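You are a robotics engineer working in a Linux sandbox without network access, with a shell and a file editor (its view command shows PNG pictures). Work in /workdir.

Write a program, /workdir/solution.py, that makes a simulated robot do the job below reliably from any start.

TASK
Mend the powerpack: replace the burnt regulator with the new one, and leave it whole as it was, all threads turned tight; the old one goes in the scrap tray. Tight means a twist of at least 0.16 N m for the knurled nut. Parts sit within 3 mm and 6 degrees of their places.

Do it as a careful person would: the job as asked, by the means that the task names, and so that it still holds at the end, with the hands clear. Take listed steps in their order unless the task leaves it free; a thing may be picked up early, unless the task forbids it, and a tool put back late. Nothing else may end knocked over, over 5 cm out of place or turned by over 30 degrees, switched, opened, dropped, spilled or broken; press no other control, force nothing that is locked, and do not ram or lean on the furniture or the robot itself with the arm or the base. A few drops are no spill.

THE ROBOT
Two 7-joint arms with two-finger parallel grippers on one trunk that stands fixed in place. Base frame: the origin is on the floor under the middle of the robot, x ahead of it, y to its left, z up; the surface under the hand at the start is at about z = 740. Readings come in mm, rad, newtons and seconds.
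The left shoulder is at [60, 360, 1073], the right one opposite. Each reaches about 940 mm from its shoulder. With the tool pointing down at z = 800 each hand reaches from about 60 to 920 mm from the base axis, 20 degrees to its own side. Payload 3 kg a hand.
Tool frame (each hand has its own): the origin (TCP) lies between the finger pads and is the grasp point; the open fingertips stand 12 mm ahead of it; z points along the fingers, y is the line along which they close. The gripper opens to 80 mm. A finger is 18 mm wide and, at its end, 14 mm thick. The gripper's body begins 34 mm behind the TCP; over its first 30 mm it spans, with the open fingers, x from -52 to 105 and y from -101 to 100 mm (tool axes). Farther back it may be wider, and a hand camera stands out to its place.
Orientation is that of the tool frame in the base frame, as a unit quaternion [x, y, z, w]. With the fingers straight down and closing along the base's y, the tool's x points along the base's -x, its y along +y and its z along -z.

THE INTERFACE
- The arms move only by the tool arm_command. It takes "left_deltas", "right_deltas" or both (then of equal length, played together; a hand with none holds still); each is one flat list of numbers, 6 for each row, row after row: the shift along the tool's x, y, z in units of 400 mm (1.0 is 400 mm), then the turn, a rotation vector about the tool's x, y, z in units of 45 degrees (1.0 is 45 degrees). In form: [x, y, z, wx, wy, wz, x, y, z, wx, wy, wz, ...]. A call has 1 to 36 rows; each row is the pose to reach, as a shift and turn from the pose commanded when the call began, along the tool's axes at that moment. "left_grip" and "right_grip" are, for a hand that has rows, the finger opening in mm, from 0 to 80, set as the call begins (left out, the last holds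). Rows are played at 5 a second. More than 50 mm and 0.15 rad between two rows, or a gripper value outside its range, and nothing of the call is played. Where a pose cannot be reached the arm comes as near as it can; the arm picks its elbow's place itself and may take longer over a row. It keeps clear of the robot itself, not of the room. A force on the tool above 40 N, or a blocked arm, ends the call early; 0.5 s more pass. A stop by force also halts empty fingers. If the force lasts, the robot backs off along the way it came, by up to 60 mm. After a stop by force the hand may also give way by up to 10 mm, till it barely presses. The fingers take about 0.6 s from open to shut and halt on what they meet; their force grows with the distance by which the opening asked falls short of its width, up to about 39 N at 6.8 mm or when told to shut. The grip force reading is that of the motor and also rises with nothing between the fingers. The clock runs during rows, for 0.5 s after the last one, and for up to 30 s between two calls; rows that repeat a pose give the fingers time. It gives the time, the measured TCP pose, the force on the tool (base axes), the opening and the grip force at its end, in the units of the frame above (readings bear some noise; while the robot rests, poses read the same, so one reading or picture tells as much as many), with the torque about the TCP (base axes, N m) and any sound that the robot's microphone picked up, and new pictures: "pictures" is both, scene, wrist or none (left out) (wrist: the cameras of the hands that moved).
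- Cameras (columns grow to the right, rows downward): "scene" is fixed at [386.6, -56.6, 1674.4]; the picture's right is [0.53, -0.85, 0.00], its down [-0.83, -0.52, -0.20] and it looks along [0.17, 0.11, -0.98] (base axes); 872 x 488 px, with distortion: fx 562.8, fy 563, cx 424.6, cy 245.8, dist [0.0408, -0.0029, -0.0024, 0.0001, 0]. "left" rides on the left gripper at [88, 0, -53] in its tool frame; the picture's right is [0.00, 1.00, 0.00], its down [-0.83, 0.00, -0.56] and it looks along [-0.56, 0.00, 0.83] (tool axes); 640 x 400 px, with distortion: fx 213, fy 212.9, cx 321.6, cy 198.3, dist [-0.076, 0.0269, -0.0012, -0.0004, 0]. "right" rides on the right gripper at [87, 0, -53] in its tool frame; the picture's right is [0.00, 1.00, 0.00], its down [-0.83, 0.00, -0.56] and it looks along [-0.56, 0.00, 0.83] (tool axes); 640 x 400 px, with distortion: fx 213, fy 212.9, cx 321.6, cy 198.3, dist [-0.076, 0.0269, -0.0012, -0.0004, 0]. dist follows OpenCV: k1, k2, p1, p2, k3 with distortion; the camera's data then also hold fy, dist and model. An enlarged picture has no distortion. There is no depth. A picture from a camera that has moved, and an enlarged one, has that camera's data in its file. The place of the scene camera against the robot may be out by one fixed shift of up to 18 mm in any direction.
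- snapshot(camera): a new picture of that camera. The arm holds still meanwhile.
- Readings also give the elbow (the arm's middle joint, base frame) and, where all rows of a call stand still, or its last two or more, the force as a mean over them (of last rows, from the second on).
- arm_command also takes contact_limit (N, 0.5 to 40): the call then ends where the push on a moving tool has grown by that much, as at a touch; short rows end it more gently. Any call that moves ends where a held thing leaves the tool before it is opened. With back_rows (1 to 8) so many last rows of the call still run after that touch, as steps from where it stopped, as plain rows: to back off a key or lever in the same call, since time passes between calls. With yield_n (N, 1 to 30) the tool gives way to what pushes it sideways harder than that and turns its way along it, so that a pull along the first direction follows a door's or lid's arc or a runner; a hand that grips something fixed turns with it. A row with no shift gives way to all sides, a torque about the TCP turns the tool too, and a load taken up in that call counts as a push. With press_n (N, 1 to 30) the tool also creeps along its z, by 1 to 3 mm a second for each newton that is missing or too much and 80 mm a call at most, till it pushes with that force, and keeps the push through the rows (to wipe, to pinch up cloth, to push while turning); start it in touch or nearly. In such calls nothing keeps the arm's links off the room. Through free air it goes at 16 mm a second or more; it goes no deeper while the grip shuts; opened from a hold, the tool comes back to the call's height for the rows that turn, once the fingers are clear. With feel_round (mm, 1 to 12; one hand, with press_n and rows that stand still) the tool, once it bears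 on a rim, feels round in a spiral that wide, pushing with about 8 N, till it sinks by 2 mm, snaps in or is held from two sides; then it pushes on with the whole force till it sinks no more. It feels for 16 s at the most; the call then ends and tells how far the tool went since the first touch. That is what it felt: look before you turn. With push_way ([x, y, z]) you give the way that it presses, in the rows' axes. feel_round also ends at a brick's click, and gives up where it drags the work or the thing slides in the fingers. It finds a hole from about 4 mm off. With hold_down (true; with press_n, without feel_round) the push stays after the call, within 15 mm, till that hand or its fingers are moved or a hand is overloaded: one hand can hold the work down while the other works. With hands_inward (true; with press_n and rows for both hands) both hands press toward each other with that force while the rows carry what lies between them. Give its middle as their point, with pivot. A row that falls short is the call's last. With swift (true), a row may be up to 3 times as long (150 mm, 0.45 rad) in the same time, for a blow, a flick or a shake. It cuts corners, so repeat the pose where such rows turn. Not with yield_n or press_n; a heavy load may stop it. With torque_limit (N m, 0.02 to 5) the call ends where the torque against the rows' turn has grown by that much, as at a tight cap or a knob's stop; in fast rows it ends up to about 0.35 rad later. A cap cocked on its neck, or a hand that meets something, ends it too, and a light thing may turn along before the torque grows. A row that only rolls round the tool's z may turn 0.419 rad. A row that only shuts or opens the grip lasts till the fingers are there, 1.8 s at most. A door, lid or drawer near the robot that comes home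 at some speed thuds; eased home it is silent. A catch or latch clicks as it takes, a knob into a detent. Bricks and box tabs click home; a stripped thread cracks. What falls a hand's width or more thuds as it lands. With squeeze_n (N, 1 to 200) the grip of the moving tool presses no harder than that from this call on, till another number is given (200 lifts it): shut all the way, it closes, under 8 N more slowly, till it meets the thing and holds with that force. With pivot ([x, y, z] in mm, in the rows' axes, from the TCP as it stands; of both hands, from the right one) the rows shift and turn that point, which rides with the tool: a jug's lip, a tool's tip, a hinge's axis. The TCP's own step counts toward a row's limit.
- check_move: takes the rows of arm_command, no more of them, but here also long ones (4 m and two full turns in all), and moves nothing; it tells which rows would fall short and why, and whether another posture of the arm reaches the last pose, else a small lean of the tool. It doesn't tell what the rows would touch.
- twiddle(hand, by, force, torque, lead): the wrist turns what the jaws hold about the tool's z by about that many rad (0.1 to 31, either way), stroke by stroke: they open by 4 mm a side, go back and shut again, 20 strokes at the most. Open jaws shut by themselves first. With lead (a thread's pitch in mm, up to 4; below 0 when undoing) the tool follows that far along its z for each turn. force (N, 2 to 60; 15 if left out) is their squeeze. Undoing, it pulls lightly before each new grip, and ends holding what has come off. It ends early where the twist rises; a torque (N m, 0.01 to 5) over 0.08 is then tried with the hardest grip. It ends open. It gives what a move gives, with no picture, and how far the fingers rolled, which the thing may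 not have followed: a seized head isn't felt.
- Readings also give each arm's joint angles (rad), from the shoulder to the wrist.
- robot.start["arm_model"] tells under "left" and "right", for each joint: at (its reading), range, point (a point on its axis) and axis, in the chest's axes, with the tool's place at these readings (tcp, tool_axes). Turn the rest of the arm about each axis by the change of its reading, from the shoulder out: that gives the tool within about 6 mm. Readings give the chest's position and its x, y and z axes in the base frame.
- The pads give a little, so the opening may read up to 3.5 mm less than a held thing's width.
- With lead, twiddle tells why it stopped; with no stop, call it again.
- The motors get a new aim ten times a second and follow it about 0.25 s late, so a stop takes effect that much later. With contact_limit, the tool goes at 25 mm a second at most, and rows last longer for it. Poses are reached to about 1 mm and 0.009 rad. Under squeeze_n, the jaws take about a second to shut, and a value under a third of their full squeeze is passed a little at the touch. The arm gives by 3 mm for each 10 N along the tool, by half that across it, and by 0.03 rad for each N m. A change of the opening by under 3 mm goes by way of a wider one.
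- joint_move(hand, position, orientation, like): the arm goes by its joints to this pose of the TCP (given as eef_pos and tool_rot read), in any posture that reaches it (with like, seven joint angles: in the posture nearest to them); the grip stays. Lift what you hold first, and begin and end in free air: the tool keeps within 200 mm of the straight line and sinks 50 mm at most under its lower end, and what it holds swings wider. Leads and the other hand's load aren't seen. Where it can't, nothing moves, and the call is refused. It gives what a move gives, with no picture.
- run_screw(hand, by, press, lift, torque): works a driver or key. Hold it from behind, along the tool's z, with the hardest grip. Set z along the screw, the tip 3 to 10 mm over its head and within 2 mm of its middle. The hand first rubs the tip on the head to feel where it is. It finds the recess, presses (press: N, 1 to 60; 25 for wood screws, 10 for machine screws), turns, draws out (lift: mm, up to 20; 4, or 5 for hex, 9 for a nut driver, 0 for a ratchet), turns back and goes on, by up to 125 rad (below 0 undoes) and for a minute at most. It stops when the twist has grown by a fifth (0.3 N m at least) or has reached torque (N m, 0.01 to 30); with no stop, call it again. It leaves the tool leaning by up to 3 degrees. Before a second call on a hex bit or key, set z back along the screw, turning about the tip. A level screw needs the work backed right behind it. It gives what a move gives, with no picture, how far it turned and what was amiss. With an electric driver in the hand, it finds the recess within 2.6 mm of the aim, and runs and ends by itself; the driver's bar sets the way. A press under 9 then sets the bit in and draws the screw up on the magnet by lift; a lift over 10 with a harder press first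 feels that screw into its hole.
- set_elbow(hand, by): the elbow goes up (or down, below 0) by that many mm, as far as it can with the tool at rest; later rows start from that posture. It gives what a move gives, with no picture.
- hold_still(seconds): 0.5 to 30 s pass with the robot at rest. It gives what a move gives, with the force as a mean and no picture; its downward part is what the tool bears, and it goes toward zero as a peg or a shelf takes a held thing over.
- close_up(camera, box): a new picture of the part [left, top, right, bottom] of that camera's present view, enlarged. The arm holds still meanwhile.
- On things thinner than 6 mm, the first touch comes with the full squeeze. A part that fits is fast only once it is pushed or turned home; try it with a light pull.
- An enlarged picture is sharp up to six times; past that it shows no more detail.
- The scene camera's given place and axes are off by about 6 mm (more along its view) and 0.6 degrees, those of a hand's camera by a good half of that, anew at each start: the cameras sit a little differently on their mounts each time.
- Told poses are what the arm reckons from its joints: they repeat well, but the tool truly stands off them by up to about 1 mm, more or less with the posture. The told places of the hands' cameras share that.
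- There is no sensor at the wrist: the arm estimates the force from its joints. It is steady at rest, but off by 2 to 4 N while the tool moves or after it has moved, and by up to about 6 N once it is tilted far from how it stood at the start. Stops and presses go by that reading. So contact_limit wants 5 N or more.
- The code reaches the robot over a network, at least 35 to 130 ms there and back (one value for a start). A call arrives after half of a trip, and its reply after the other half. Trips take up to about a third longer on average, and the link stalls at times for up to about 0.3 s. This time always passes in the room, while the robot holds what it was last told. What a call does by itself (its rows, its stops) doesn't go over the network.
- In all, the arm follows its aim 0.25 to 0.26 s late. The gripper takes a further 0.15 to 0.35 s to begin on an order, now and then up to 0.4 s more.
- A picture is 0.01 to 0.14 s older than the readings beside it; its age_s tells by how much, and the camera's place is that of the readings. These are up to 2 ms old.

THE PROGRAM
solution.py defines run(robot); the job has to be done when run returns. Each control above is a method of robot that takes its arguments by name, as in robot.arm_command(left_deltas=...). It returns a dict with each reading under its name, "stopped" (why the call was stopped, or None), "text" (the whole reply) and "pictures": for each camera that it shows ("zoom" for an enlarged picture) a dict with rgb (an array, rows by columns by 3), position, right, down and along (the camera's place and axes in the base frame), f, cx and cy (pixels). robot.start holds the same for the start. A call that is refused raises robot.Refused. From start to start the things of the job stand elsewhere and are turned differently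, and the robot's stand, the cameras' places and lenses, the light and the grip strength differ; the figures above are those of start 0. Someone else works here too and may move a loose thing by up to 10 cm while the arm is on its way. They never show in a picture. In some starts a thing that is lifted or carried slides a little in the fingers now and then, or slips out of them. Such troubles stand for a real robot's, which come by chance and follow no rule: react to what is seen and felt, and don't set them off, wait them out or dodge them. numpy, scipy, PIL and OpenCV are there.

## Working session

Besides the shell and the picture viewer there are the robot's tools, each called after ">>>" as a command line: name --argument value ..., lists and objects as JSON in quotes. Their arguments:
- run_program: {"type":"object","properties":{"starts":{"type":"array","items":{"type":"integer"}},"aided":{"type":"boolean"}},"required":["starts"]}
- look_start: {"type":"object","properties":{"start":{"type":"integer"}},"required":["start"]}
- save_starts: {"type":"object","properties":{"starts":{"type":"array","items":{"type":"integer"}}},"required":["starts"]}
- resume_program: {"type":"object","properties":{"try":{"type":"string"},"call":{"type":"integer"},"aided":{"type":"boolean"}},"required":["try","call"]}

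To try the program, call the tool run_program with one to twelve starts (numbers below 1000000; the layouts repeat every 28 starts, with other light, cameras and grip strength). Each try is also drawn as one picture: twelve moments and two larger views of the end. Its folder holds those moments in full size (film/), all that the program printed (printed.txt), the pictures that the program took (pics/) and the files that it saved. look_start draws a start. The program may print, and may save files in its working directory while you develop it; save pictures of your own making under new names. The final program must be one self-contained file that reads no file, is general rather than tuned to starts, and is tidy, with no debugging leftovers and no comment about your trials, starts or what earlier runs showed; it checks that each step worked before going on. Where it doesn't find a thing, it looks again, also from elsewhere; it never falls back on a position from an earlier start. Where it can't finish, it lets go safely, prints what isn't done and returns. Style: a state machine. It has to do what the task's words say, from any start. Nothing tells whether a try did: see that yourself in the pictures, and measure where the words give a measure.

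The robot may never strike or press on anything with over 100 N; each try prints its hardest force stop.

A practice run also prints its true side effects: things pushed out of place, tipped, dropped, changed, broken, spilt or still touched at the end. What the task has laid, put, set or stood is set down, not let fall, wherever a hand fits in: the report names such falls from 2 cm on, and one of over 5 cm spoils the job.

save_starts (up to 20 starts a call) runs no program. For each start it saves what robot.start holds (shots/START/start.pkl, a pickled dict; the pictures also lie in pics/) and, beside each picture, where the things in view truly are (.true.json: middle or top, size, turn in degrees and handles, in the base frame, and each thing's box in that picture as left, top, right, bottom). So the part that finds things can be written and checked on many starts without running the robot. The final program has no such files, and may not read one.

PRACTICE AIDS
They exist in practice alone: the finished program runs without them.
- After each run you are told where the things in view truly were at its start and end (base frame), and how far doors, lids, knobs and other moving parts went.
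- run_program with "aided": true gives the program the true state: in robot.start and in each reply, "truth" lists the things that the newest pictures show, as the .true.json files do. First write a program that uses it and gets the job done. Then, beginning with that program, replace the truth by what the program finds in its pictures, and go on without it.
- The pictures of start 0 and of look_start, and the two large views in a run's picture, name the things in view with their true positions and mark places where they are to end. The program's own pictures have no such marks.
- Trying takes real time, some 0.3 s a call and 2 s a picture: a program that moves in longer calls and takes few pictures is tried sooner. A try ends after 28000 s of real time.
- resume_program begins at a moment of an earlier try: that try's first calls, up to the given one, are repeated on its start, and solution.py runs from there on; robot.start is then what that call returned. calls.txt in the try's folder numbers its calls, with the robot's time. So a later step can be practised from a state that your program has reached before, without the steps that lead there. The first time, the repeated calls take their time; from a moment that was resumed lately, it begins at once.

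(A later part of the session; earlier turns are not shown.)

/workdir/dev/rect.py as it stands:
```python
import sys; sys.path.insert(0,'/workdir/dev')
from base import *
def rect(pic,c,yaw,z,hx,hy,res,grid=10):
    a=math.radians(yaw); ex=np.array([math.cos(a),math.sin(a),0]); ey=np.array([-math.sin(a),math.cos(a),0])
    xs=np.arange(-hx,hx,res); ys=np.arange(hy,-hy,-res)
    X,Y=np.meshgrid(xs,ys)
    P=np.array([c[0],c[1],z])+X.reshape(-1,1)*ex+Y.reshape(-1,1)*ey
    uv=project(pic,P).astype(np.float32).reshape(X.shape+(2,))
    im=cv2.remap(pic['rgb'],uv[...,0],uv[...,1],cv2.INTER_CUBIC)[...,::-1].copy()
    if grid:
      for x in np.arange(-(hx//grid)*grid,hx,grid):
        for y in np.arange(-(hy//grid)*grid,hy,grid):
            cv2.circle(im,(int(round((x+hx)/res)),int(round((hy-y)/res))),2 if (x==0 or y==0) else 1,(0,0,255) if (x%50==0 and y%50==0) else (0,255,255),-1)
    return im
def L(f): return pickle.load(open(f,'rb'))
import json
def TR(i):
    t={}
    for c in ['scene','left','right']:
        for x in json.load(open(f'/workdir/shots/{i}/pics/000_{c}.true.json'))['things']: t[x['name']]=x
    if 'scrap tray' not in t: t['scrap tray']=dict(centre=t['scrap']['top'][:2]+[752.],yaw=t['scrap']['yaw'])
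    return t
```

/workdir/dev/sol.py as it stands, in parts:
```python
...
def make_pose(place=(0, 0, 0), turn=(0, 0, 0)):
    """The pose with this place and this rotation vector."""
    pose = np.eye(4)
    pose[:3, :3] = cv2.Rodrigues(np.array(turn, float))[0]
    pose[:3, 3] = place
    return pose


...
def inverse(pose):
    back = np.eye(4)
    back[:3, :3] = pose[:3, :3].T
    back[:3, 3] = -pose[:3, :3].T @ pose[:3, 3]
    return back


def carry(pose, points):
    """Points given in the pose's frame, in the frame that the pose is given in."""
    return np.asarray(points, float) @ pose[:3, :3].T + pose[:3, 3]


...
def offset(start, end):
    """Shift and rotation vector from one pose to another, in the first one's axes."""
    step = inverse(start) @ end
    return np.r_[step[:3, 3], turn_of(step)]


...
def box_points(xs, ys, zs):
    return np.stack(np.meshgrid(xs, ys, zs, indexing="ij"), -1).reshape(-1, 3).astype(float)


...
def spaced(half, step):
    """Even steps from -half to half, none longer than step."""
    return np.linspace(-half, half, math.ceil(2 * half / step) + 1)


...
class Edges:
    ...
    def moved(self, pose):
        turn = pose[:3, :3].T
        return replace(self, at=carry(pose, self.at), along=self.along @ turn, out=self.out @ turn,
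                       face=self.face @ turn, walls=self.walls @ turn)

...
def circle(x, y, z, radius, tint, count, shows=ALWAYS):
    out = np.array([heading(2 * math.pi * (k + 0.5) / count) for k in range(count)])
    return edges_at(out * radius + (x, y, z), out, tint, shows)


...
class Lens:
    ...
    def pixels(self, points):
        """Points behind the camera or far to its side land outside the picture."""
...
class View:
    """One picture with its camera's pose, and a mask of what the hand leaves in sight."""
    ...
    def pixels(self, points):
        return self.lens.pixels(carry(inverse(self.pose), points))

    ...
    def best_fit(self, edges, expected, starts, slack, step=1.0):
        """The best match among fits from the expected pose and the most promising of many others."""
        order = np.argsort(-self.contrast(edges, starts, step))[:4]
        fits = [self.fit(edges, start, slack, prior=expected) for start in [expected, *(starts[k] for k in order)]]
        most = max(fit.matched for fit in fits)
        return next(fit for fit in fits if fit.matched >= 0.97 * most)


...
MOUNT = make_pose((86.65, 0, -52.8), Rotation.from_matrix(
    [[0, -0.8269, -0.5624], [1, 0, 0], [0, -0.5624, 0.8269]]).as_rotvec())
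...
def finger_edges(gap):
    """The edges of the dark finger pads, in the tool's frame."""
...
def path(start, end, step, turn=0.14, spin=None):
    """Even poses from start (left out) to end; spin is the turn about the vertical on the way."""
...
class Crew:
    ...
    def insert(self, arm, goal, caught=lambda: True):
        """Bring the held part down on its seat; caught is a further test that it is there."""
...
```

```bash
cd /workdir; sed -n '1,40p' runs/044_start679856/log.txt | cut -c1-220; ls runs/044_start679856/pics | head -12; ls dev; cat dev/build.py
```

```text
   0.0 #0 ===== SURVEY turns 0.00 real 0
   0.0 #1 calibrate left True share 1.00 [1.61 -0.80 -4.04]
   0.0 #2 calibrate right True share 1.00 [-2.13 -0.88 -0.98]
   0.0 #5 glance cover share 1.00/132  m79 step [1.8 1.1 0.6] 2.2 ERR [1.7 -2.1 0.6] yaw 0.4 tilt 0.3/0  
   0.0 #5 spot cover 1.00/79[754 -120 753] ERR [1.7 -2.1 0.6] yaw 0.4 tilt 0.3/0
   0.0 #6 glance new regulator share 1.00/67  m40 step [3.0 -0.4 0.4] 177.9 ERR [1.1 -0.8 0.4] yaw 0.1 tilt 0.2/0  
   0.0 #6 spot new regulator 1.00/40[663 54 740] ERR [1.1 -0.8 0.4] yaw 0.1 tilt 0.2/0
   0.0 #7 glance scrap tray share 0.52/44  m5 step [-3.2 1.8 -0.1] -0.3 ERR [2.2 -0.2 -0.1] yaw -0.1 tilt 0.0/0  
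   0.0 #8 glance scrap tray share 0.00/10 NONE m-inf step [0.0 0.0 0.0] 0.0 ERR [-15.8 -10.5 0.0] yaw 0.2 tilt 0.0/0  
   0.0 #9 glance scrap tray share 0.00/44 NONE m-inf step [0.0 0.0 0.0] 0.0 ERR [51.9 44.8 0.0] yaw 0.2 tilt 0.0/0  
   0.0 #10 glance scrap tray share 0.18/44 NONE m-10 step [10.1 7.2 0.1] 7.1 ERR [-35.2 -37.4 0.1] yaw 179.8 tilt 0.0/0  
   0.0 #10 spot scrap tray 0.52/5[826 159 740] ERR [2.2 -0.2 -0.1] yaw -0.1 tilt 0.0/0
   0.0 #10 ===== MAKE_ROOM turns 0.00 real 11
   0.0 #10 roomier [9 -41 0 0 0 0]
   7.9 #11   l 12 {} [304.8 271.1 1149.8] yaw -150 F [-0.8 -1.2 0.8] Tz -0.01 gap 80.0 0.0 J[0.2 -1.0 0.1 2.7 0.1 1.5 0.8] E[-155 403 1315]   
   8.8 #12   SET_ELBOW left [304.8 271.0 1149.8] J[0.2 -1.0 0.1 2.7 0.1 1.5 0.8] E[-155 402 1315]  []
  11.9 #13   r 13 {'right_grip': 32.0} [765.7 -113.6 891.2] yaw 123 F [0.4 0.2 -1.8] Tz -0.04 gap 32.0 0.1 J[0.4 0.8 0.0 1.3 -0.2 1.0 1.5] E[326 -257 1231]   
  11.9 #14 glance cover share 0.64/140  m34 step [-1.9 5.3 -0.6] 0.4 ERR [-0.2 3.2 -0.0] yaw 0.8 tilt 0.5/0  
  11.9 #15 glance knurled nut share 0.74/46  m13 step [-1.4 -1.9 -0.2] 0.0 ERR [-1.9 1.8 -0.5] yaw 0.0 tilt 0.0/0  REL [2.15 0.85 -0.17 -0.03 -0.01 0.00]
  13.6 #16   r 4 {} [761.6 -108.5 842.5] yaw 123 F [-0.8 -0.3 0.8] Tz 0.06 gap 32.0 0.0 J[0.4 0.9 -0.0 1.3 -0.2 0.9 1.5] E[335 -251 1212]   
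  13.6 #17 glance knurled nut share 0.63/46  m10 step [-0.5 0.7 -0.2] -0.0 ERR [-2.4 2.5 -0.7] yaw 0.0 tilt 0.0/0  REL [2.24 -0.01 -0.41 -0.04 -0.01 -0.00]
  15.6 #18   r 6 {'contact_limit': 8} [761.3 -108.3 820.1] yaw 123 F [-0.1 -0.8 0.2] Tz 0.02 gap 32.0 0.1 J[0.4 0.9 -0.0 1.3 -0.2 0.9 1.5] E[340 -250 1201]   
  16.7 #19   r 1 {'squeeze_n': 200, 'right_grip': 0.0} [761.4 -108.2 820.1] yaw 123 F [0.4 -0.7 -0.1] Tz 0.00 gap 23.0 39.4 J[0.4 0.9 -0.0 1.3 -0.2 0.9 1.5] E[340 -250 1201]   
  18.5 #20   r 6 {} [762.1 -108.6 832.4] yaw 123 F [0.1 -0.7 -13.8] Tz -0.08 gap 23.0 39.8 J[0.4 0.9 -0.0 1.3 -0.2 0.9 1.5] E[337 -251 1208]   
  21.1 #21   r 10 {} [733.8 -83.4 831.8] yaw 123 F [-0.5 -0.7 -16.4] Tz -0.10 gap 23.0 39.1 J[0.4 0.8 -0.0 1.4 -0.2 0.8 1.6] E[325 -242 1223]   
  24.3 #22   r 12 {'contact_limit': 10} [734.1 -83.8 820.3] yaw 123 F [0.4 2.1 -13.1] Tz 0.04 gap 23.0 39.4 J[0.4 0.9 -0.0 1.4 -0.2 0.8 1.6] E[328 -240 1217]  STOP stopped in row 12 (right hand): the force on the tool ch
  25.9 #23   r 1 {'right_grip': 32.0} [734.4 -83.8 820.7] yaw 123 F [-0.2 0.2 -1.6] Tz -0.01 gap 32.0 0.1 J[0.4 0.9 -0.0 1.4 -0.2 0.8 1.6] E[328 -240 1216]   
  27.4 #24   r 3 {'contact_limit': 10} [733.5 -83.8 842.6] yaw 123 F [0.1 0.1 -2.1] Tz -0.11 gap 32.0 0.1 J[0.4 0.8 -0.0 1.4 -0.2 0.9 1.6] E[322 -242 1228]   
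  28.4 #25   r 2 {} [733.8 -83.8 890.2] yaw 123 F [0.0 0.7 -1.7] Tz 0.01 gap 32.0 0.1 J[0.4 0.7 -0.0 1.4 -0.2 0.9 1.5] E[311 -247 1249]   
  28.4 #26 glance cover share 0.68/140  m39 step [-0.5 -1.9 -0.8] -0.4 ERR [-1.4 2.2 -0.8] yaw 0.2 tilt 0.4/0  
  28.4 #26 ===== UNDO_NUT turns 0.00 real 43
  29.5 #27   r 2 {'right_grip': 32.0} [734.7 -84.7 889.1] yaw 118 F [-0.6 0.9 -0.2] Tz -0.05 gap 32.0 0.0 J[0.3 0.8 0.1 1.4 -0.1 1.0 1.5] E[319 -263 1246]   
  29.5 #28 glance cover share 0.78/140  m53 step [0.0 -0.4 -0.4] 0.2 ERR [-1.4 1.8 -1.2] yaw 0.4 tilt 0.4/0  
  29.5 #29 glance knurled nut share 0.78/45  m16 step [-0.5 0.1 -0.2] -0.0 ERR [-2.2 2.2 -0.5] yaw 0.0 tilt 0.0/0  REL [0.39 -0.33 -0.21 -0.03 0.01 0.00]
  31.2 #30   r 4 {} [735.0 -84.1 841.5] yaw 118 F [-0.3 1.9 1.2] Tz -0.01 gap 32.0 0.1 J[0.3 0.8 0.1 1.4 -0.1 0.9 1.5] E[331 -258 1223]   
  31.2 #31 glance knurled nut share 0.72/47  m12 step [-0.2 0.3 -0.2] 0.0 ERR [-2.3 2.5 -0.7] yaw 0.0 tilt 0.1/0  REL [0.39 -0.63 -0.42 -0.06 -0.01 0.00]
  33.1 #32   r 6 {'contact_limit': 8} [734.5 -84.4 818.2] yaw 118 F [0.6 0.1 -0.1] Tz 0.06 gap 32.0 0.0 J[0.3 0.9 0.1 1.4 -0.1 0.9 1.5] E[337 -256 1212]   
  34.3 #33   r 1 {'squeeze_n': 200, 'right_grip': 0.0} [734.6 -84.3 818.4] yaw 118 F [0.3 0.1 0.2] Tz 0.02 gap 23.0 39.0 J[0.3 0.9 0.1 1.4 -0.1 0.9 1.5] E[336 -256 1212]   
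  35.7 #34   r 4 {} [733.5 -88.0 818.6] yaw -162 F [-6.4 -6.2 0.9] Tz 0.02 gap 23.0 38.8 J[0.2 0.9 0.3 1.4 -0.3 0.9 0.2] E[348 -290 1209]   
  35.7 #34 STROKE -80 undone 0.22 nut [737.0, -87.0, 813.0] -68.0 0 base [725.0, -94.0, 776.0] -147.0
000_left.json
000_left.png
000_right.json
000_right.png
000_scene.json
000_scene.png
001_zoom.json
001_zoom.png
002_zoom.json
002_zoom.png
003_left.json
003_left.png
audit.py
ba.py
ba1.pkl
ba2.py
ba3.py
base.py
base_test.py
build.py
cal1.py
chain.py
col.py
colstat.py
drops.py
ex_test.py
final_043.py
hemmed.py
hold_test.py
holds.py
hook.py
joints.py
kin_test.py
ld_test.py
lean.py
m1.py
m2.py
mont.py
mounts.pkl
nutlog.py
plan_all.py
plan_test.py
rec_test.py
rect.py
show.py
showhand.py
showld.py
sol.py
src
src_021
src_033
src_035
src_035pre
src_037
src_041
src_043
stuck.py
stuck2.py
stuck3.py
sub.py
sum.py
t.py
t2.py
tab.py
tight_stat.py
tips.py
torque.py
import glob,sys
src=''.join(open(f).read() for f in sorted(glob.glob('/workdir/dev/src/*.py')))
open('/workdir/dev/sol.py','w').write(src)
if len(sys.argv)>1:
    open('/workdir/solution.py','w').write(src+''.join(open('/workdir/dev/'+a+'.py').read() for a in sys.argv[1:] if a!='clean'))
```

```bash
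cd /workdir; cat dev/src/30_view.py; cat dev/src/35_find.py; cat dev/src/20_edges.py
```

```text
# ---------------------------------------------------------------- pictures

def camera_pose(picture):
    """The camera's told pose, with the picture's right, down and depth as its axes."""
    pose = np.eye(4)
    axes = np.column_stack([picture["right"], picture["down"], picture["along"]])
    pose[:3, :3] = Rotation.from_matrix(axes).as_matrix()
    pose[:3, 3] = picture["position"]
    return pose


def lookup(image, pixels):
    """The image's values at any array of pixel places."""
    flat = pixels.reshape(-1, 2).astype(np.float32)
    grid = np.pad(flat, ((0, -len(flat) % 512), (0, 0))).reshape(-1, 512, 2)
    values = cv2.remap(image, grid, None, cv2.INTER_LINEAR, borderMode=cv2.BORDER_REPLICATE)
    values = values.reshape((-1,) + image.shape[2:])[:len(flat)]
    return values.reshape(pixels.shape[:-1] + image.shape[2:])


class Lens:
    """Maps points in a camera's axes to its pixels."""

    def __init__(self, picture):
        self.focal = np.array([picture["f"], picture.get("fy", picture["f"])], float)
        self.centre = np.array([picture["cx"], picture["cy"]], float)
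        self.dist = np.array(picture.get("dist", np.zeros(5)), float)
        self.size = np.array(picture["rgb"].shape[1::-1])

    def pixels(self, points):
        """Points behind the camera or far to its side land outside the picture."""
        depth = np.maximum(points[..., 2], 1e-3)
        x, y = np.clip(points[..., 0] / depth, -3, 3), np.clip(points[..., 1] / depth, -3, 3)
        k1, k2, p1, p2, k3 = self.dist
        r2 = x * x + y * y
        gain = 1 + r2 * (k1 + r2 * (k2 + r2 * k3))
        bent = np.stack([x * gain + 2 * p1 * x * y + p2 * (r2 + 2 * x * x),
                         y * gain + 2 * p2 * x * y + p1 * (r2 + 2 * y * y)], -1)
        return np.where(points[..., 2:] > 5, bent * self.focal + self.centre, -1e3)


@dataclass
class Fit:
    """A pose that was matched to a picture."""
    pose: np.ndarray
    matched: int
    shown: int
    merit: float = -math.inf    # the edges that match, as far as they are plain, less those that do not

    @property
    def share(self):
        return self.matched / max(self.shown, 1)

    @property
    def convincing(self):
        return self.share >= 0.75 and self.merit >= 12


class View:
    """One picture with its camera's pose, and a mask of what the hand leaves in sight."""

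    def __init__(self, picture, pose, tool=None):
        self.lens = Lens(picture)
        self.pose, self.tool = pose, tool
        self.rgb = cv2.GaussianBlur(picture["rgb"].astype(np.float32), (0, 0), 0.7)
        self.open = np.zeros(self.rgb.shape[:2], np.uint8)
        self.open[2:-2, 2:-2] = 1

    def pixels(self, points):
        return self.lens.pixels(carry(inverse(self.pose), points))

    def in_sight(self, pixels):
        column, row = np.moveaxis(np.clip(pixels, 0, self.lens.size - 1).round().astype(int), -1, 0)
        return self.open[row, column] > 0

    def hide(self, points):
        """Mask the outline of a convex body."""
        outline = cv2.convexHull(self.pixels(points).round().astype(np.int32))
        cv2.fillConvexPoly(self.open, outline, 0)

    @cached_property
    def colours(self):
        """Each pixel's colour against the table's, which cancels the light and the camera's cast."""
        red, green, blue = np.moveaxis(np.log(self.rgb + 8), -1, 0)
        colours = np.dstack([red - green, blue - green, green])
        greenish = (red + blue - 2 * green < -0.27) & (red - green < -0.05) & (blue - green < 0.05)
        return colours - np.median(colours[greenish] if greenish.any() else colours.reshape(-1, 3), 0)

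    def likeness(self, colour, points, unseen=0.0):
        """How far each point shows the colour, from 0 to 1."""
        pixels = self.pixels(points)
        shows = lookup(cv2.inRange(self.colours, *colour), pixels) / np.float32(255)
        return np.where(self.in_sight(pixels), shows, np.float32(unseen))

    def find_edges(self, edges, pose, reach):
        """Seek each edge within reach (mm) of where the pose puts it.

        Gives the edges that should show, the picture's normal to each, its
        pixels per mm, the pixel where it was found, and its strength there.
        """
        edges = edges.moved(pose)
        at, along, out = edges.at, edges.along, edges.out
        pixel = self.pixels(at)
        tangent = self.pixels(at + 0.2 * along) - pixel
        tangent /= np.linalg.norm(tangent, axis=1, keepdims=True) + 1e-9
        normal = tangent[:, ::-1] * (1, -1)
        scale = np.sum((self.pixels(at + 0.2 * out) - pixel) * normal, 1) / 0.2
        normal *= np.sign(scale)[:, None]
        shown = np.flatnonzero(self.in_sight(pixel) & (np.abs(scale) > 0.05)
                               & edges.shown_to(self.pose[:3, 3]))
        pixel, tangent, normal = pixel[shown], tangent[shown], normal[shown]
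        scale = np.abs(scale[shown])
        if not len(shown):
            return shown, normal, scale, pixel, np.zeros(0)
        limit = np.maximum(reach * scale, 1.5)
        count = int(2 * limit.max()) + 4
        steps = np.arange(-count, count + 1) * 0.5
        probe = pixel[:, None] + steps[None, :, None] * normal[:, None]
        colours = sum(lookup(self.rgb, probe + side * tangent[:, None]) for side in (-1.2, 0, 1.2)) / 3
        profile = np.einsum("nsc,nc->ns", colours, edges.tint[shown])
        drop = (profile[:, :-4] - profile[:, 4:]) / (colours.mean((1, 2))[:, None] + 30)
        drop, steps = np.where(edges.signed[shown, None], drop, np.abs(drop)), steps[2:-2]
        middle = drop[:, 1:-1]
        peak = (middle >= drop[:, :-2]) & (middle > drop[:, 2:]) & (np.abs(steps[1:-1]) <= limit[:, None])
        nearness = 1 - 0.5 * (steps[1:-1] / limit[:, None]) ** 2
        best = np.argmax(np.where(peak, middle * nearness, -1), 1) + 1
        rows = np.arange(len(shown))
        before, top, after = (drop[rows, best + k] for k in (-1, 0, 1))
        fraction = np.clip(0.5 * (before - after) / np.minimum(before - 2 * top + after, -1e-6), -1, 1)
        found = pixel + (steps[best] + 0.5 * fraction)[:, None] * normal
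        return shown, normal, scale, found, peak[rows, best - 1] * top

    def fit(self, edges, start, slack, reaches=(2.5, 2.0, 1.5, 1.0, 0.7, 0.5), prior=None):
        """Match edges to the picture; slack is how far each of the six freedoms may stray."""
        pose, prior = start, start if prior is None else prior
        nudges = np.array([0.05] * 3 + [0.001] * 3)
        nudged = [make_pose(step[:3], step[3:]) for step in np.diag(nudges)]
        for reach in reaches:
            shown, normal, scale, found, strength = self.find_edges(edges, pose, reach)
            good = strength > 0.025
            if good.sum() < 8:
                return Fit(pose, 0, len(shown))
            at, normal, scale, found = edges.at[shown[good]], normal[good], scale[good], found[good]
            here = self.pixels(carry(pose, at))
            miss = np.sum((found - here) * normal, 1)
            slope = np.column_stack([np.sum((self.pixels(carry(pose @ nudge, at)) - here) * normal, 1)
                                     for nudge in nudged]) / nudges
            noise = np.maximum(0.3 * reach * scale, 0.5)
            pull = 1 / np.square(slack)
            step = np.zeros(6)
            for _ in range(4):
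                weight = 1 / noise ** 2 / (1 + ((miss - slope @ step) / noise) ** 2) ** 2
                step = np.linalg.solve(slope.T @ (slope * weight[:, None]) + np.diag(pull),
                                       slope.T @ (miss * weight) + pull * offset(pose, prior))
            pose = pose @ make_pose(step[:3], step[3:])
        matched = np.abs(miss - slope @ step) < np.maximum(0.3 * scale, 0.7)
        plain = np.minimum(strength[good][matched] / 0.08, 1).sum()
        return Fit(pose, int(matched.sum()), len(shown), plain - 0.4 * len(shown))

    def contrast(self, edges, poses, step):
        """For each pose, how well the picture's contrasts agree with the edges."""
        seen_from = inverse(self.pose) @ np.asarray(poses)
        shown = edges.shown_to(inverse(seen_from[len(poses) // 2])[:3, 3])
        colours, sight = [], True
        for side in (-step, step):
            points = (edges.at + side * edges.out)[shown]
            pixels = self.lens.pixels(points @ seen_from[:, :3, :3].transpose(0, 2, 1)
                                      + seen_from[:, None, :3, 3])
            colours.append(lookup(self.rgb, pixels))
            sight = sight & self.in_sight(pixels)
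        inner, outer = colours
        drop = np.einsum("pnc,nc->pn", inner - outer, edges.tint[shown]) / ((inner + outer).mean(2) / 2 + 30)
        return np.sum(np.clip(np.where(edges.signed[shown], drop, np.abs(drop)), -0.15, 0.25) * sight, 1)

    def best_fit(self, edges, expected, starts, slack, step=1.0):
        """The best match among fits from the expected pose and the most promising of many others."""
        order = np.argsort(-self.contrast(edges, starts, step))[:4]
        fits = [self.fit(edges, start, slack, prior=expected) for start in [expected, *(starts[k] for k in order)]]
        most = max(fit.matched for fit in fits)
        return next(fit for fit in fits if fit.matched >= 0.97 * most)


# ---------------------------------------------------------------- finding things

# How far a fit may stray, freedom by freedom.
STANDING = (5, 5, 0.3, 0.003, 0.003, 0.1)   # for a thing that stands on something level
ASKEW = (5, 5, 5, 0.08, 0.08, 0.1)          # for one that need not
TUMBLED = (8, 8, 8, 0.2, 0.2, 0.2)          # and for one that may lie any way up


class Table:
    """The table top; its frame has x along it and y towards the wall behind it."""

    def __init__(self, pose, half):
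        self.pose, self.half = pose, np.array(half, float)

    @staticmethod
    def find(views):
        """The rectangle round the largest green area in these views, or None."""
        cell = 4
        grid = level_grid(np.arange(-200, 1400, cell), np.arange(-1100, 1100, cell)) + UP * TABLE_Z
        green = np.max([view.likeness(GREEN, grid) for view in views], 0) > 0.5
        green = cv2.morphologyEx(green.astype(np.uint8), cv2.MORPH_OPEN, np.ones((5, 5)))
        count, labels, sizes, _ = cv2.connectedComponentsWithStats(green)
        if count < 2 or sizes[1:, cv2.CC_STAT_AREA].max() * cell ** 2 < 1e5:
            return None
        top = grid[labels == 1 + np.argmax(sizes[1:, cv2.CC_STAT_AREA])][:, :2]
        middle, (length, width), angle = cv2.minAreaRect(top.astype(np.float32))
        if length < width:
            length, width, angle = width, length, angle + 90
        pose = flat_pose(*middle, TABLE_Z, angle * DEG)
        if pose[:2, 1] @ middle < 0:
            pose = spun(pose, math.pi)
        table = Table(pose, (length / 2, width / 2))
        for view in views:
            table.refine(view)
        return table

    def refine(self, view):
        """Match the edge along the wall, where this view shows it from near enough."""
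        a, b = self.half
        edge = line((20 - a, b, 0), (a - 20, b, 0), (0, 1, 0), GREENER, 120)
        fit = view.fit(edge, self.pose, (0.01, 4, 0.01, 1e-5, 1e-5, 0.005), reaches=(10, 6, 4, 3))
        if fit.matched >= 25:
            self.pose = fit.pose

    def local(self, points):
        return carry(inverse(self.pose), points)

    def to_wall(self, points):
        return self.half[1] + 2 - self.local(points)[..., 1]

    def off_wall(self, pose, points, keep):
        """The pose, moved off the wall till these points, which go with it, keep that far from it."""
        return shifted(pose, self.pose[:3, 1] * min(self.to_wall(points).min() - keep, 0))

    def to_rim(self, points):
        return np.min(self.half - np.abs(self.local(points)[..., :2]), -1)

    def grid(self, cell, margin=0.0):
        xs, ys = (np.arange(-half - margin, half + margin, cell) for half in self.half)
        return carry(self.pose, level_grid(xs, ys))


def sightings(view, thing, table, foot, others):
    """Scores and rough poses where the view's colours suggest the thing, with its foot that high."""
    cell = 3
    grid = table.grid(cell, 30)
    layers = [view.likeness(patch.colour, grid + UP * (foot + patch.centre[2]), 0.25)
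              for patch in thing.patches]
    yaws = [0] if thing.round else np.arange(0, 180 if thing.twofold else 360, 7.5) * DEG
    scores = np.ones((len(yaws),) + grid.shape[:2], np.float32)
    for score, yaw in zip(scores, yaws):
        for patch, layer in zip(thing.patches, layers):
            share = cv2.filter2D(layer, -1, patch.kernel(yaw, cell))
            score *= 1 - share if patch.border else share
    best, found = scores.max(0) * (table.to_rim(grid) > 0), []
    if thing.seat and not thing.seated:
        # A loose part lies inside nothing, and off the table only where something bears it.
        best *= room(grid[..., None, :] + UP * foot + thing.middle, others) > INSIDE
        best *= not foot or room(grid[..., None, :], others) < 20
    for _ in range(3):
        cell_at = np.unravel_index(np.argmax(best), best.shape)
        if best[cell_at] < 0.15:
            break
        yaw = yaw_of(table.pose) + yaws[np.argmax(scores[(slice(None), *cell_at)])]
        found.append((float(best[cell_at]), flat_pose(*grid[cell_at][:2], TABLE_Z + foot, yaw)))
        best[np.linalg.norm(grid - grid[cell_at], axis=2) < thing.size[1] / 2 + 15] = 0
    return found


def match(view, thing, guess, doubt):
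    """The fit of a thing whose outline lies within doubt (mm) of where the guess puts it."""
    slack = ASKEW if thing.fallen else STANDING
    turns = [0] if thing.round else spaced(doubt, 1.6) / (thing.size[0] / 2)
    shifts = box_points(spaced(doubt, 1.6), spaced(doubt, 1.6), [0]) @ guess[:3, :3].T
    starts = [shifted(pose, shift) for turn in turns for pose in [spun(guess, turn)] for shift in shifts]
    fit = view.best_fit(thing.edges, guess, starts, (*slack[:5], 1e-4) if thing.round else slack)
    if thing.twofold and thing.seat and not thing.seated:
        # Only its two holes, one wide and one narrow, tell which way round it lies.
        reverse = view.fit(thing.edges, fit.pose @ HALF_TURN, slack)
        if reverse.matched >= fit.matched + 7:
            return reverse
    return fit


def recognise(view, thing, guess):
    """The best fit of a fallen part that shows where the guess puts its middle, whichever way up."""
    if thing.round:
        tips = [(tip, 0) for tip in range(0, 181, 30)]
    else:
        tips = [(90, 0), (0, 90), (0, -90), *((over + x, y) for over in (0, 180)
                                              for x, y in ((0, 0), (20, 0), (0, 20), (0, -20)))]
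    edges, middle = thing.solid.moved(make_pose(-thing.middle)), carry(guess, thing.middle)
    sight = (view.pose[:3, 3] - middle) / (view.pose[2, 3] - middle[2])

    def fit_from(start):
        return view.fit(edges, view.fit(edges, start, TUMBLED, (3.5, 3, 2.5, 2, 1.5)).pose, TUMBLED)

    fits = []
    for tip in tips:
        turns = [Rotation.from_euler("xyz", (*tip, yaw), degrees=True)
                 for yaw in range(0, 360, 20 if thing.round else 8)]
        taller = np.ptp(turns[0].apply(edges.at)[:, 2]) - np.ptp((edges.at @ guess[:3, :3].T)[:, 2])
        places = middle + sight * taller / 2 + box_points(spaced(10, 2.5), spaced(10, 2.5), [0])
        starts = []
        for turn in turns:
            poses = poses_at(places, [make_pose(turn=turn.as_rotvec())])
            scores = view.contrast(edges, poses, 1.7)
            starts.append((scores.max(), poses[np.argmax(scores)]))
        fits += [fit_from(start) for _, start in sorted(starts, key=lambda start: -start[0])[:5]]
    # The guess stands unless another way up fits clearly better.
    own, other = fit_from(guess @ make_pose(thing.middle)), max(fits, key=lambda fit: fit.merit)
    best = own if own.convincing and own.merit > other.merit - 3 else other
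    return replace(best, pose=best.pose @ make_pose(-thing.middle))


# ---------------------------------------------------------------- edge models

# Weights on red, green and blue that tell the inside of an edge from its outside.
LIGHTER = np.array([1.0, 1.0, 1.0]) / 3
DARKER = -LIGHTER
REDDER = np.array([1.0, -1.0, 0.0])
GREENER = np.array([-0.5, 1.0, -0.5])
LESS_GREEN = np.array([0.5, -1.5, 0.3])
BLUER = np.array([-0.5, -0.5, 1.0])
MORE_RED = np.array([1.0, 0.0, 0.0])
MORE_BLUE = np.array([0.0, 0.0, 1.0])

# When an edge shows: the range of the cosine between its outward side and the way to the camera.
EDGE_ON = 0.06
ALWAYS, FACING, AVERTED, UNSEEN = (-1, 1), (0.05, 1), (-1, -0.05), (-1, EDGE_ON)


@dataclass
class Edges:
    """Points on a thing's edges, each with its direction, outward side and contrast."""
    at: np.ndarray
    along: np.ndarray
    out: np.ndarray
    tint: np.ndarray
    shows: np.ndarray
    signed: np.ndarray      # False where the contrast may go either way
    face: np.ndarray        # the normal of a face that has to be in sight, or zero
    squarely: np.ndarray    # the least cosine at which that face has to be seen
    walls: np.ndarray       # the normal of walls that rise close by on both sides, or zero

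    def __add__(self, other):
        return Edges(*(np.concatenate(pair) for pair in zip(vars(self).values(),
                                                            vars(other).values())))

    def moved(self, pose):
        turn = pose[:3, :3].T
        return replace(self, at=carry(pose, self.at), along=self.along @ turn, out=self.out @ turn,
                       face=self.face @ turn, walls=self.walls @ turn)

    def either_way(self):
        return replace(self, signed=np.zeros_like(self.signed))

    def on_face(self, normal, squarely=0.3):
        return replace(self, face=np.broadcast_to(normal, self.at.shape), squarely=np.full(len(self.at), squarely))

    def between_walls(self, normal):
        return replace(self, walls=np.broadcast_to(normal, self.at.shape))

    def shown_to(self, camera):
        """Which of them show from that place."""
        towards = camera - self.at
        towards /= np.linalg.norm(towards, axis=1, keepdims=True)
        facing, (low, high) = np.sum(self.out * towards, 1), self.shows.T
        return ((np.sum(self.face * towards, 1) >= self.squarely) & (low <= facing) & (facing <= high)
                & (np.abs(np.sum(self.walls * towards, 1)) < 0.3))


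def edges_at(at, out, tint, shows=ALWAYS, along=None):
    at = np.array(at, float)
    out = np.broadcast_to(np.array(out, float), at.shape)
    along = np.cross(UP, out) if along is None else np.broadcast_to(along, at.shape)
    count = len(at)
    return Edges(at, along, out, np.tile(tint, (count, 1)), np.tile(shows, (count, 1)), np.ones(count, bool),
                 np.zeros_like(at), np.zeros(count), np.zeros_like(at))


def line(start, end, out, tint, count, shows=ALWAYS):
    way = np.subtract(end, start, dtype=float)
    return edges_at(np.linspace(start, end, count), out, tint, shows, way / np.linalg.norm(way))


def circle(x, y, z, radius, tint, count, shows=ALWAYS):
    out = np.array([heading(2 * math.pi * (k + 0.5) / count) for k in range(count)])
    return edges_at(out * radius + (x, y, z), out, tint, shows)


def rectangle(x, y, z, length, width, tint, counts, corner=1.0, shows=ALWAYS):
    """The four sides of a level rectangle, short of its corners."""
    a, b = length / 2, width / 2
    sides = []
    for side in (-1, 1):
        for along in np.linspace(corner - a, a - corner, counts[0] + 2)[1:-1]:
            sides.append(((x + along, y + side * b, z), (0, side, 0)))
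        for across in np.linspace(corner - b, b - corner, counts[1] + 2)[1:-1]:
            sides.append(((x + side * a, y + across, z), (side, 0, 0)))
    return edges_at([at for at, _ in sides], [out for _, out in sides], tint, shows)


def joined(edges):
    edges = list(edges)
    return sum(edges[1:], edges[0])


def crease(at, one, other, tint):
    """Points where faces with these normals meet; they show where only one of them is in sight."""
    along = np.cross(one, other)
    along /= np.linalg.norm(along, axis=-1, keepdims=True)
    return joined(edges_at(at, out, tint, UNSEEN, along).on_face(face, EDGE_ON)
                  for face, out in ((one, other), (other, one)))


def box_outline(size, tint):
    """The outline of a box that stands on the origin, from whichever side it is seen."""
    half, edges = np.divide(size, 2), []
    for one, other in combinations(np.vstack([np.eye(3), -np.eye(3)]), 2):
        if one @ other == 0:
            along = np.abs(np.cross(one, other))
            at = (one + other + UP) * half + np.outer(spaced(along @ half - 4.5, 5), along)
            edges.append(crease(at, one, other, tint))
    return joined(edges)


def drum_outline(radius, low, high, tint):
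    """The outline of an upright cylinder, from whichever side it is seen."""
    out, before, after = (np.array([heading((turn + by) * DEG) for turn in range(0, 360, 15)])
                          for by in (0, -15, 15))
    return (crease(out * radius + UP * high, out, UP, tint) + crease(out * radius + UP * low, out, -UP, tint)
            + joined(crease(out * radius + UP * z, before, after, tint) for z in np.linspace(low, high, 5)[1:-1]))
```

```bash
cd /workdir; cat dev/hook.py | head -120; cat dev/t.py | head -60; cat runs/044_start679856/pics/002_zoom.json
```

```text
# ================================================================ dev hook
import time as _time, pickle as _pickle, traceback as _tb
_log = None
_truth = {}
_now = dict(clock=0.0, n=0, job=None)
_NAMES = {"cover": "powerpack cover"}
def _say(*a):
    _log.write("%6.1f #%d " % (_now["clock"], _now["n"]) + " ".join(str(x) for x in a) + "\n"); _log.flush()
def _r(v, n=1): return "[" + " ".join("%.*f" % (n, x) for x in np.ravel(v)) + "]"
def _true(thing):
    t = _truth.get(_NAMES.get(thing.name, thing.name))
    if t is None or "centre" not in t: return None
    return flat_pose(*t["centre"][:2], t["foot_top_z"][0], t["yaw"] * DEG), t["tilt"]
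def _err(thing, pose):
    if _now["job"] and thing not in _now["job"].scene.things and pose is not None and thing.name in _truth:
        return "MID %s tilt %.1f/%s" % (_r(carry(pose, thing.middle) - _truth[thing.name]["centre"]), tilt_of(pose) / DEG, _truth[thing.name]["tilt"])
    t = _true(thing)
    if t is None or pose is None: return ""
    return "ERR %s yaw %.1f tilt %.1f/%s" % (_r(pose[:3, 3] - t[0][:3, 3]), 0 if thing.round else wrap(yaw_of(pose) - yaw_of(t[0])) / DEG, tilt_of(pose) / DEG, t[1])
class _Robot:
    def __init__(s, robot): s._r = robot; s.start = robot.start; s.Refused = robot.Refused
    def __getattr__(s, name):
        def call(**kw):
            try: r = getattr(s._r, name)(**kw)
            except s.Refused as e:
                _say("REFUSED", name, e); raise
            _now["n"] += 1; _now["clock"] = r.get("clock", _now["clock"])
            t = r.get("truth")
            if t is not None:
                for x in (t["things"] if isinstance(t, dict) else t):
                    o = _truth.get(x["name"])
                    if o and "centre" in x and np.linalg.norm(np.subtract(o["centre"], x["centre"])) > 6 and "MAKE_ROOM" != _now.get("state") != "PUT_BACK" and not any(a.load and _NAMES.get(a.load.name, a.load.name) == x["name"] for a in _now["job"].arms):
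                        _say("   TRUTH moved", x["name"], o["centre"], o["yaw"], "->", x["centre"], x["yaw"], x["tilt"])
                    _truth[x["name"]] = x
            if name in ("close_up", "snapshot"):
                _now["pic"] = list(r["pictures"].values())[0]
            elif name == "arm_command":
                h = "left" if "left_deltas" in kw else "right"
                q = Rotation.from_quat(r[h + "_tool_rot"]).as_matrix(); tab = _now["job"].scene.table
                extra = [x for x in r["text"].split("\n") if x and not x.startswith(("left", "right", "chest", "clock", "stopped", "truth"))]
                _say(" ", h[0], len(kw[h + "_deltas"]) // 6, {k: v for k, v in kw.items() if "deltas" not in k}, _r(r[h + "_eef_pos"]), "yaw %.0f" % (math.atan2(q[1, 0], q[0, 0]) / DEG),
                     "F", _r(r[h + "_wrist_force"]), "Tz %.2f" % r[h + "_ft_torque"][2], "gap", r[h + "_finger_gap"], r[h + "_gripper_force"], "J" + _r(r[h + "_joint angles"]), "E" + _r(r[h + "_elbow"], 0),
                     "ELBOW %.0f" % tab.to_wall(np.array(r[h + "_elbow"])) if tab and tab.to_wall(np.array(r[h + "_elbow"])) < 165 else "",
                     "STOP " + r["stopped"][:90] if r["stopped"] else "", str(extra)[:200] if extra else "")
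            else: _say(" ", name.upper(), kw["hand"], _r(r[kw["hand"] + "_eef_pos"]), "J" + _r(r[kw["hand"] + "_joint angles"]), "E" + _r(r[kw["hand"] + "_elbow"], 0), r["stopped"] or "", [x for x in r["text"].split("\n") if x and not x.startswith(("left", "right", "chest", "clock", "stopped", "truth"))])
            return r
        return call
def _wrap(cls, name, before=None, after=None):
    f = getattr(cls, name)
    def g(self, *a, **k):
        if before: before(self, *a, **k)
        r = f(self, *a, **k)
        if after: after(r, self, *a, **k)
        return r
    setattr(cls, name, g)
def _bf(r, self, *a, **k): _now["fit"] = r
_match = match
def match(*a, **k):
    _now["fit"] = _match(*a, **k); return _now["fit"]
_wrap(View, "best_fit", after=_bf)
def _keep(tag, **k):
    _pickle.dump(dict(pic=_now["pic"], truth=dict(_truth), **k), open("%s_%03d.pkl" % (tag, _now["n"]), "wb"))
def _gl(r, self, arm, thing, pose, doubt, *a, **k):
    f = _now["fit"]
    _say("glance", thing.name, "share %.2f/%d" % (f.share, f.shown), "NONE" if r is None else "", "m%.0f" % f.merit, "step", _r(f.pose[:3, 3] - pose[:3, 3]), "%.1f" % (wrap(yaw_of(f.pose) - yaw_of(pose)) / DEG), _err(thing, f.pose), "load" if arm.load else "",
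         "REL " + _r(offset(self.scene.seat_of(thing), f.pose) * [1, 1, 1, 57, 57, 57], 2) if thing.seat and self.scene.base.pose is not None and np.linalg.norm(offset(self.scene.seat_of(thing), f.pose)[:3]) < 5 and thing is not self.scene.anchor() else "")
    if f.share < 0.62 or thing.name == "heat sink": _keep("gl", thing=thing.name, pose=pose, mount=arm.mount, gap=arm.gap, doubt=doubt)
_wrap(Crew, "glance", after=_gl)
_check = Crew.check_load
def _cl(self, arm):
    h = arm.held
    try: return _check(self, arm)
    finally:
        f = _now["fit"]; o = offset(inverse(h), inverse(arm.held))
        _say("load", arm.load.name, "share %.2f/%d" % (f.share, f.shown), "step", _r(arm.held[:3, 3] - h[:3, 3]), _r(o[3:] / DEG), _err(arm.load, arm.pose @ arm.held))
        if f.share < 0.62: _keep("ld", thing=arm.load.name, held=h, mount=arm.mount, gap=arm.gap)
Crew.check_load = _cl
_td = Crew.touch_down
def _td2(arm, goal, *a):
    r = _td(arm, goal, *a); _say("lower", arm.load.name, "height %.1f" % r, "off", _r(offset(goal, arm.pose @ arm.held) * [1, 1, 1, 57, 57, 57])); return r
Crew.touch_down = staticmethod(_td2)
_wrap(Crew, "spot", after=lambda r, s, views, thing: _say("spot", thing.name, *["%.2f/%.0f%s" % (f.share, f.merit, _r(f.pose[:3, 3], 0)) for f in r], _err(thing, r[-1].pose) if r else "NOTHING"))
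_wrap(Arm, "calibrate", after=lambda r, s: _say("calibrate", s.hand, r, "share %.2f" % _now["fit"].share, _r(offset(MOUNT, s.mount)[:3], 2)))
_wrap(Scene, "plan", after=lambda p, s, thing, *a: _say("plan", thing.name, p.grasp.arm.hand, "turn %.0f lean %.0f skew %.0f" % (yaw_of(p.grasp.hold) / DEG, p.grasp.lean / DEG, p.grasp.skew / DEG), "cost %.0f" % p.cost, "RELAY" if p.relay else "", _r(p.goal[:3, 3], 0)))
def _ex(r, self, arm, thing, pose):
    t = _truth.get(thing.name)
    _say("examine", thing.name, None if r is None else "share %.2f/%d merit %.0f tilt %.0f at %s" % (r.share, r.shown, r.merit, tilt_of(r.pose) / DEG, _r(carry(r.pose, thing.middle))), "TRUE %s %s" % (t["tilt"], t["centre"]) if t else "")
    if r is None or not t or abs(tilt_of(r.pose) / DEG - t["tilt"]) > 12: _keep("ex", thing=thing.name, pose=pose, mount=arm.mount, gap=arm.gap)
_wrap(Crew, "examine", after=_ex)
_wrap(Scene, "tipping", after=lambda p, s, thing, top: _say("TIP", thing.name, _r(thing.size), p.grasp.arm.hand, "turn %.0f lean %.0f by %.0f left %.0f cost %.0f" % (yaw_of(p.grasp.hold) / DEG, p.grasp.lean / DEG, tilt_of(p.goal) / DEG, math.acos(np.clip(p.goal[2, :3] @ top, -1, 1)) / DEG, p.cost), _r(p.goal[:3, 3], 0)))
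_wrap(Scene, "roomier_place", after=lambda p, s, h: _say("roomier", None if p is None else _r(offset(h, p) * [1, 1, 1, 57, 57, 57], 0)))
for _s in State:
    if _s is not State.DONE: _wrap(Job, _s.name.lower(), before=lambda self, _s=_s: _now.update(state=_s.name) or _say("=====", _s.name, "turns %.2f" % self.scene.undone, "real %.0f" % (_time.time() - _now["t0"])))
_wrap(Job, "__init__", after=lambda r, self, robot: _now.update(job=self))
_Setback_init = Setback.__init__
def _si(self, *a):
    _say("!!!!! SETBACK", *a); _Setback_init(self, *a)
Setback.__init__ = _si
_run = run
def run(robot):
    global _log
    _log = open("log.txt", "w"); _now["t0"] = _time.time()
    for x in (lambda t: t["things"] if isinstance(t, dict) else t)(robot.start.get("truth") or []): _truth[x["name"]] = x
    try: _run(_Robot(robot))
    except Exception:
        _say(_tb.format_exc()); raise
    _say("END real %.0f" % (_time.time() - _now["t0"]))
import sys; sys.path.insert(0,'/workdir/dev')
from rect import L
from sol import *
import glob,time
M=L('/workdir/dev/mounts.pkl')
class R: pass
r=R(); r.start=L('/workdir/shots/1/start.pkl'); arm=Arm(r,'left'); arm.mount=M[1,'left']; sc=Scene([arm])
NAMES={'powerpack base':sc.base,'powerpack cover':sc.cover,'knurled nut':sc.nut,'new regulator':sc.new,'burnt regulator':sc.old,'heat sink':sc.sink,'scrap tray':sc.tray}
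def tr(t):
    if isinstance(t,dict): t=t['things']
    return {x['name']:x for x in t}
for f,names in [('003_start1/az',['powerpack cover','knurled nut']),('003_start1/cz',['powerpack cover','knurled nut']),('003_start1/dz',['powerpack cover','knurled nut']),('003_start1/ez',['knurled nut']),('004_start1/az',['knurled nut']),('006_start1/az',['knurled nut','powerpack cover']),('007_start1/az',['powerpack cover']),('007_start1/cz',['powerpack base','heat sink','knurled nut']),('007_start1/dz',['powerpack base','heat sink']),('007_start1/ez',['powerpack base','heat sink']),('008_start1/az',['heat sink']),('008_start1/cz',['heat sink']),('008_start1/dz',['burnt regulator','powerpack base']),('008_start1/fz',['burnt regulator']),('008_start1/gz',['powerpack base']),('008_start1/iz',['new regulator']),('011_start1/az',['new regulator']),('011_start1/cz',['new regulator']),('011_start1/dz',['heat sink']),('011_start1/ez',['heat sink'])]:
    d=L('runs/'+f+'.pkl'); T=tr(d['truth']); v=arm.view(d['pic'])
    for n in names:
        if n not in T: print(f,n,'no truth'); continue
        t=T[n]; th=NAMES[n]; g=flat_pose(*t['centre'][:2],t['foot_top_z'][0],t['yaw']*DEG)
        t0=time.time(); ft=match(v,th,g@flat_pose(2,-1.5,0,0.02),4,either_way=True); dt=time.time()-t0
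        o=offset(g,ft.pose); fl=v.fit(th.edges,g@flat_pose(0,0,0,math.pi),STANDING) if th.twofold else None
        print(f,n,'share %.2f (%d)'%(ft.share,ft.shown),np.round(o[:3],2),round(o[5]/DEG,2),'flip %.2f'%fl.share if fl else '','%.2fs'%dt)
{"position": [353.2, -205.3, 1087.1], "right": [0.0, 1.0, 0.0013], "down": [0.8299, -0.0007, 0.558], "along": [0.558, 0.001, -0.8299], "f": 376.3, "cx": 322.5, "cy": 33.3, "age_s": 0.071}
```

View /workdir/runs/044_start679856/pics/002_zoom.png

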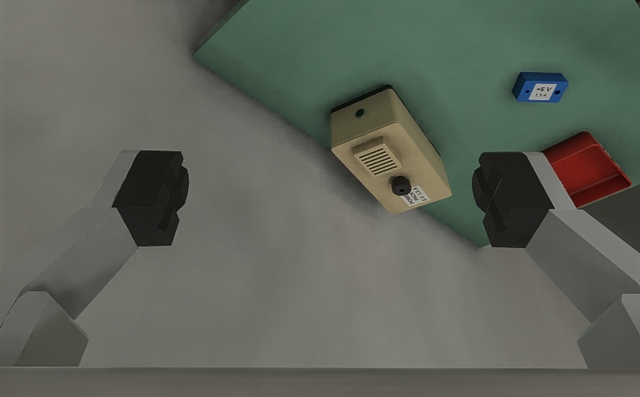

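```bash
cd /workdir; cat > dev/calshow.py <<'EOF'
import sys,json; sys.path.insert(0,'/workdir/dev')
from sol import *
from PIL import Image
def load(p):
    d=json.load(open(p+'.json')); d['rgb']=np.array(Image.open(p+'.png').convert('RGB')); return d
def cal(pic,gap=79.9):
    edges = finger_edges(gap).moved(inverse(MOUNT))
    starts = [make_pose(shift) for shift in box_points(spaced(8, 1.6), spaced(8, 1.6), spaced(16, 2))]
    slack = (2.5, 2.5, 4, 0.0035, 0.0035, 0.0035)
    v=View(pic, np.eye(4))
    return v,edges,v.best_fit(edges, np.eye(4), starts, slack, step=1.5)
if __name__=='__main__':
    ims=[]
    for p in sys.argv[1:]:
        pic=load(p); v,e,f=cal(pic)
        print(p,f.share,np.round(offset(MOUNT,MOUNT@inverse(f.pose))*[1,1,1,57.3,57.3,57.3],2),pic['f'],pic['cx'],pic['cy'])
        k=4; im=cv2.resize(np.clip(pic['rgb'].astype(float)*1.8,0,255).astype(np.uint8),None,fx=k,fy=k,interpolation=cv2.INTER_CUBIC)
        px=v.pixels(carry(f.pose,e.at))
        for q in px: cv2.circle(im,tuple(((q+0.5)*k-0.5).round().astype(int)),2,(255,0,0),-1)
        c=[((px[:25].mean(0))*k).astype(int),((px[25:].mean(0))*k).astype(int)]
        ims.append(np.hstack([im[q[1]-260:q[1]+260,q[0]-300:q[0]+300] for q in c]))
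    Image.fromarray(np.vstack(ims)).save('/tmp/cal.png')
EOF
python3 dev/calshow.py runs/044_start679856/pics/002_zoom runs/044_start71860/pics/002_zoom; grep -h calibrate runs/044_start71860/log.txt
```

```text
runs/044_start679856/pics/002_zoom 1.0 [-2.12 -0.88 -0.88 -0.01 -0.09 -0.17] 376.3 322.5 33.3
runs/044_start71860/pics/002_zoom 1.0 [ 1.51  0.86 -8.57 -0.04  0.05  0.13] 376.3 322.5 33.3
   0.0 #1 calibrate left True share 0.98 [-3.44 1.92 -7.70]
   0.0 #2 calibrate right True share 1.00 [1.52 0.84 -8.66]
```

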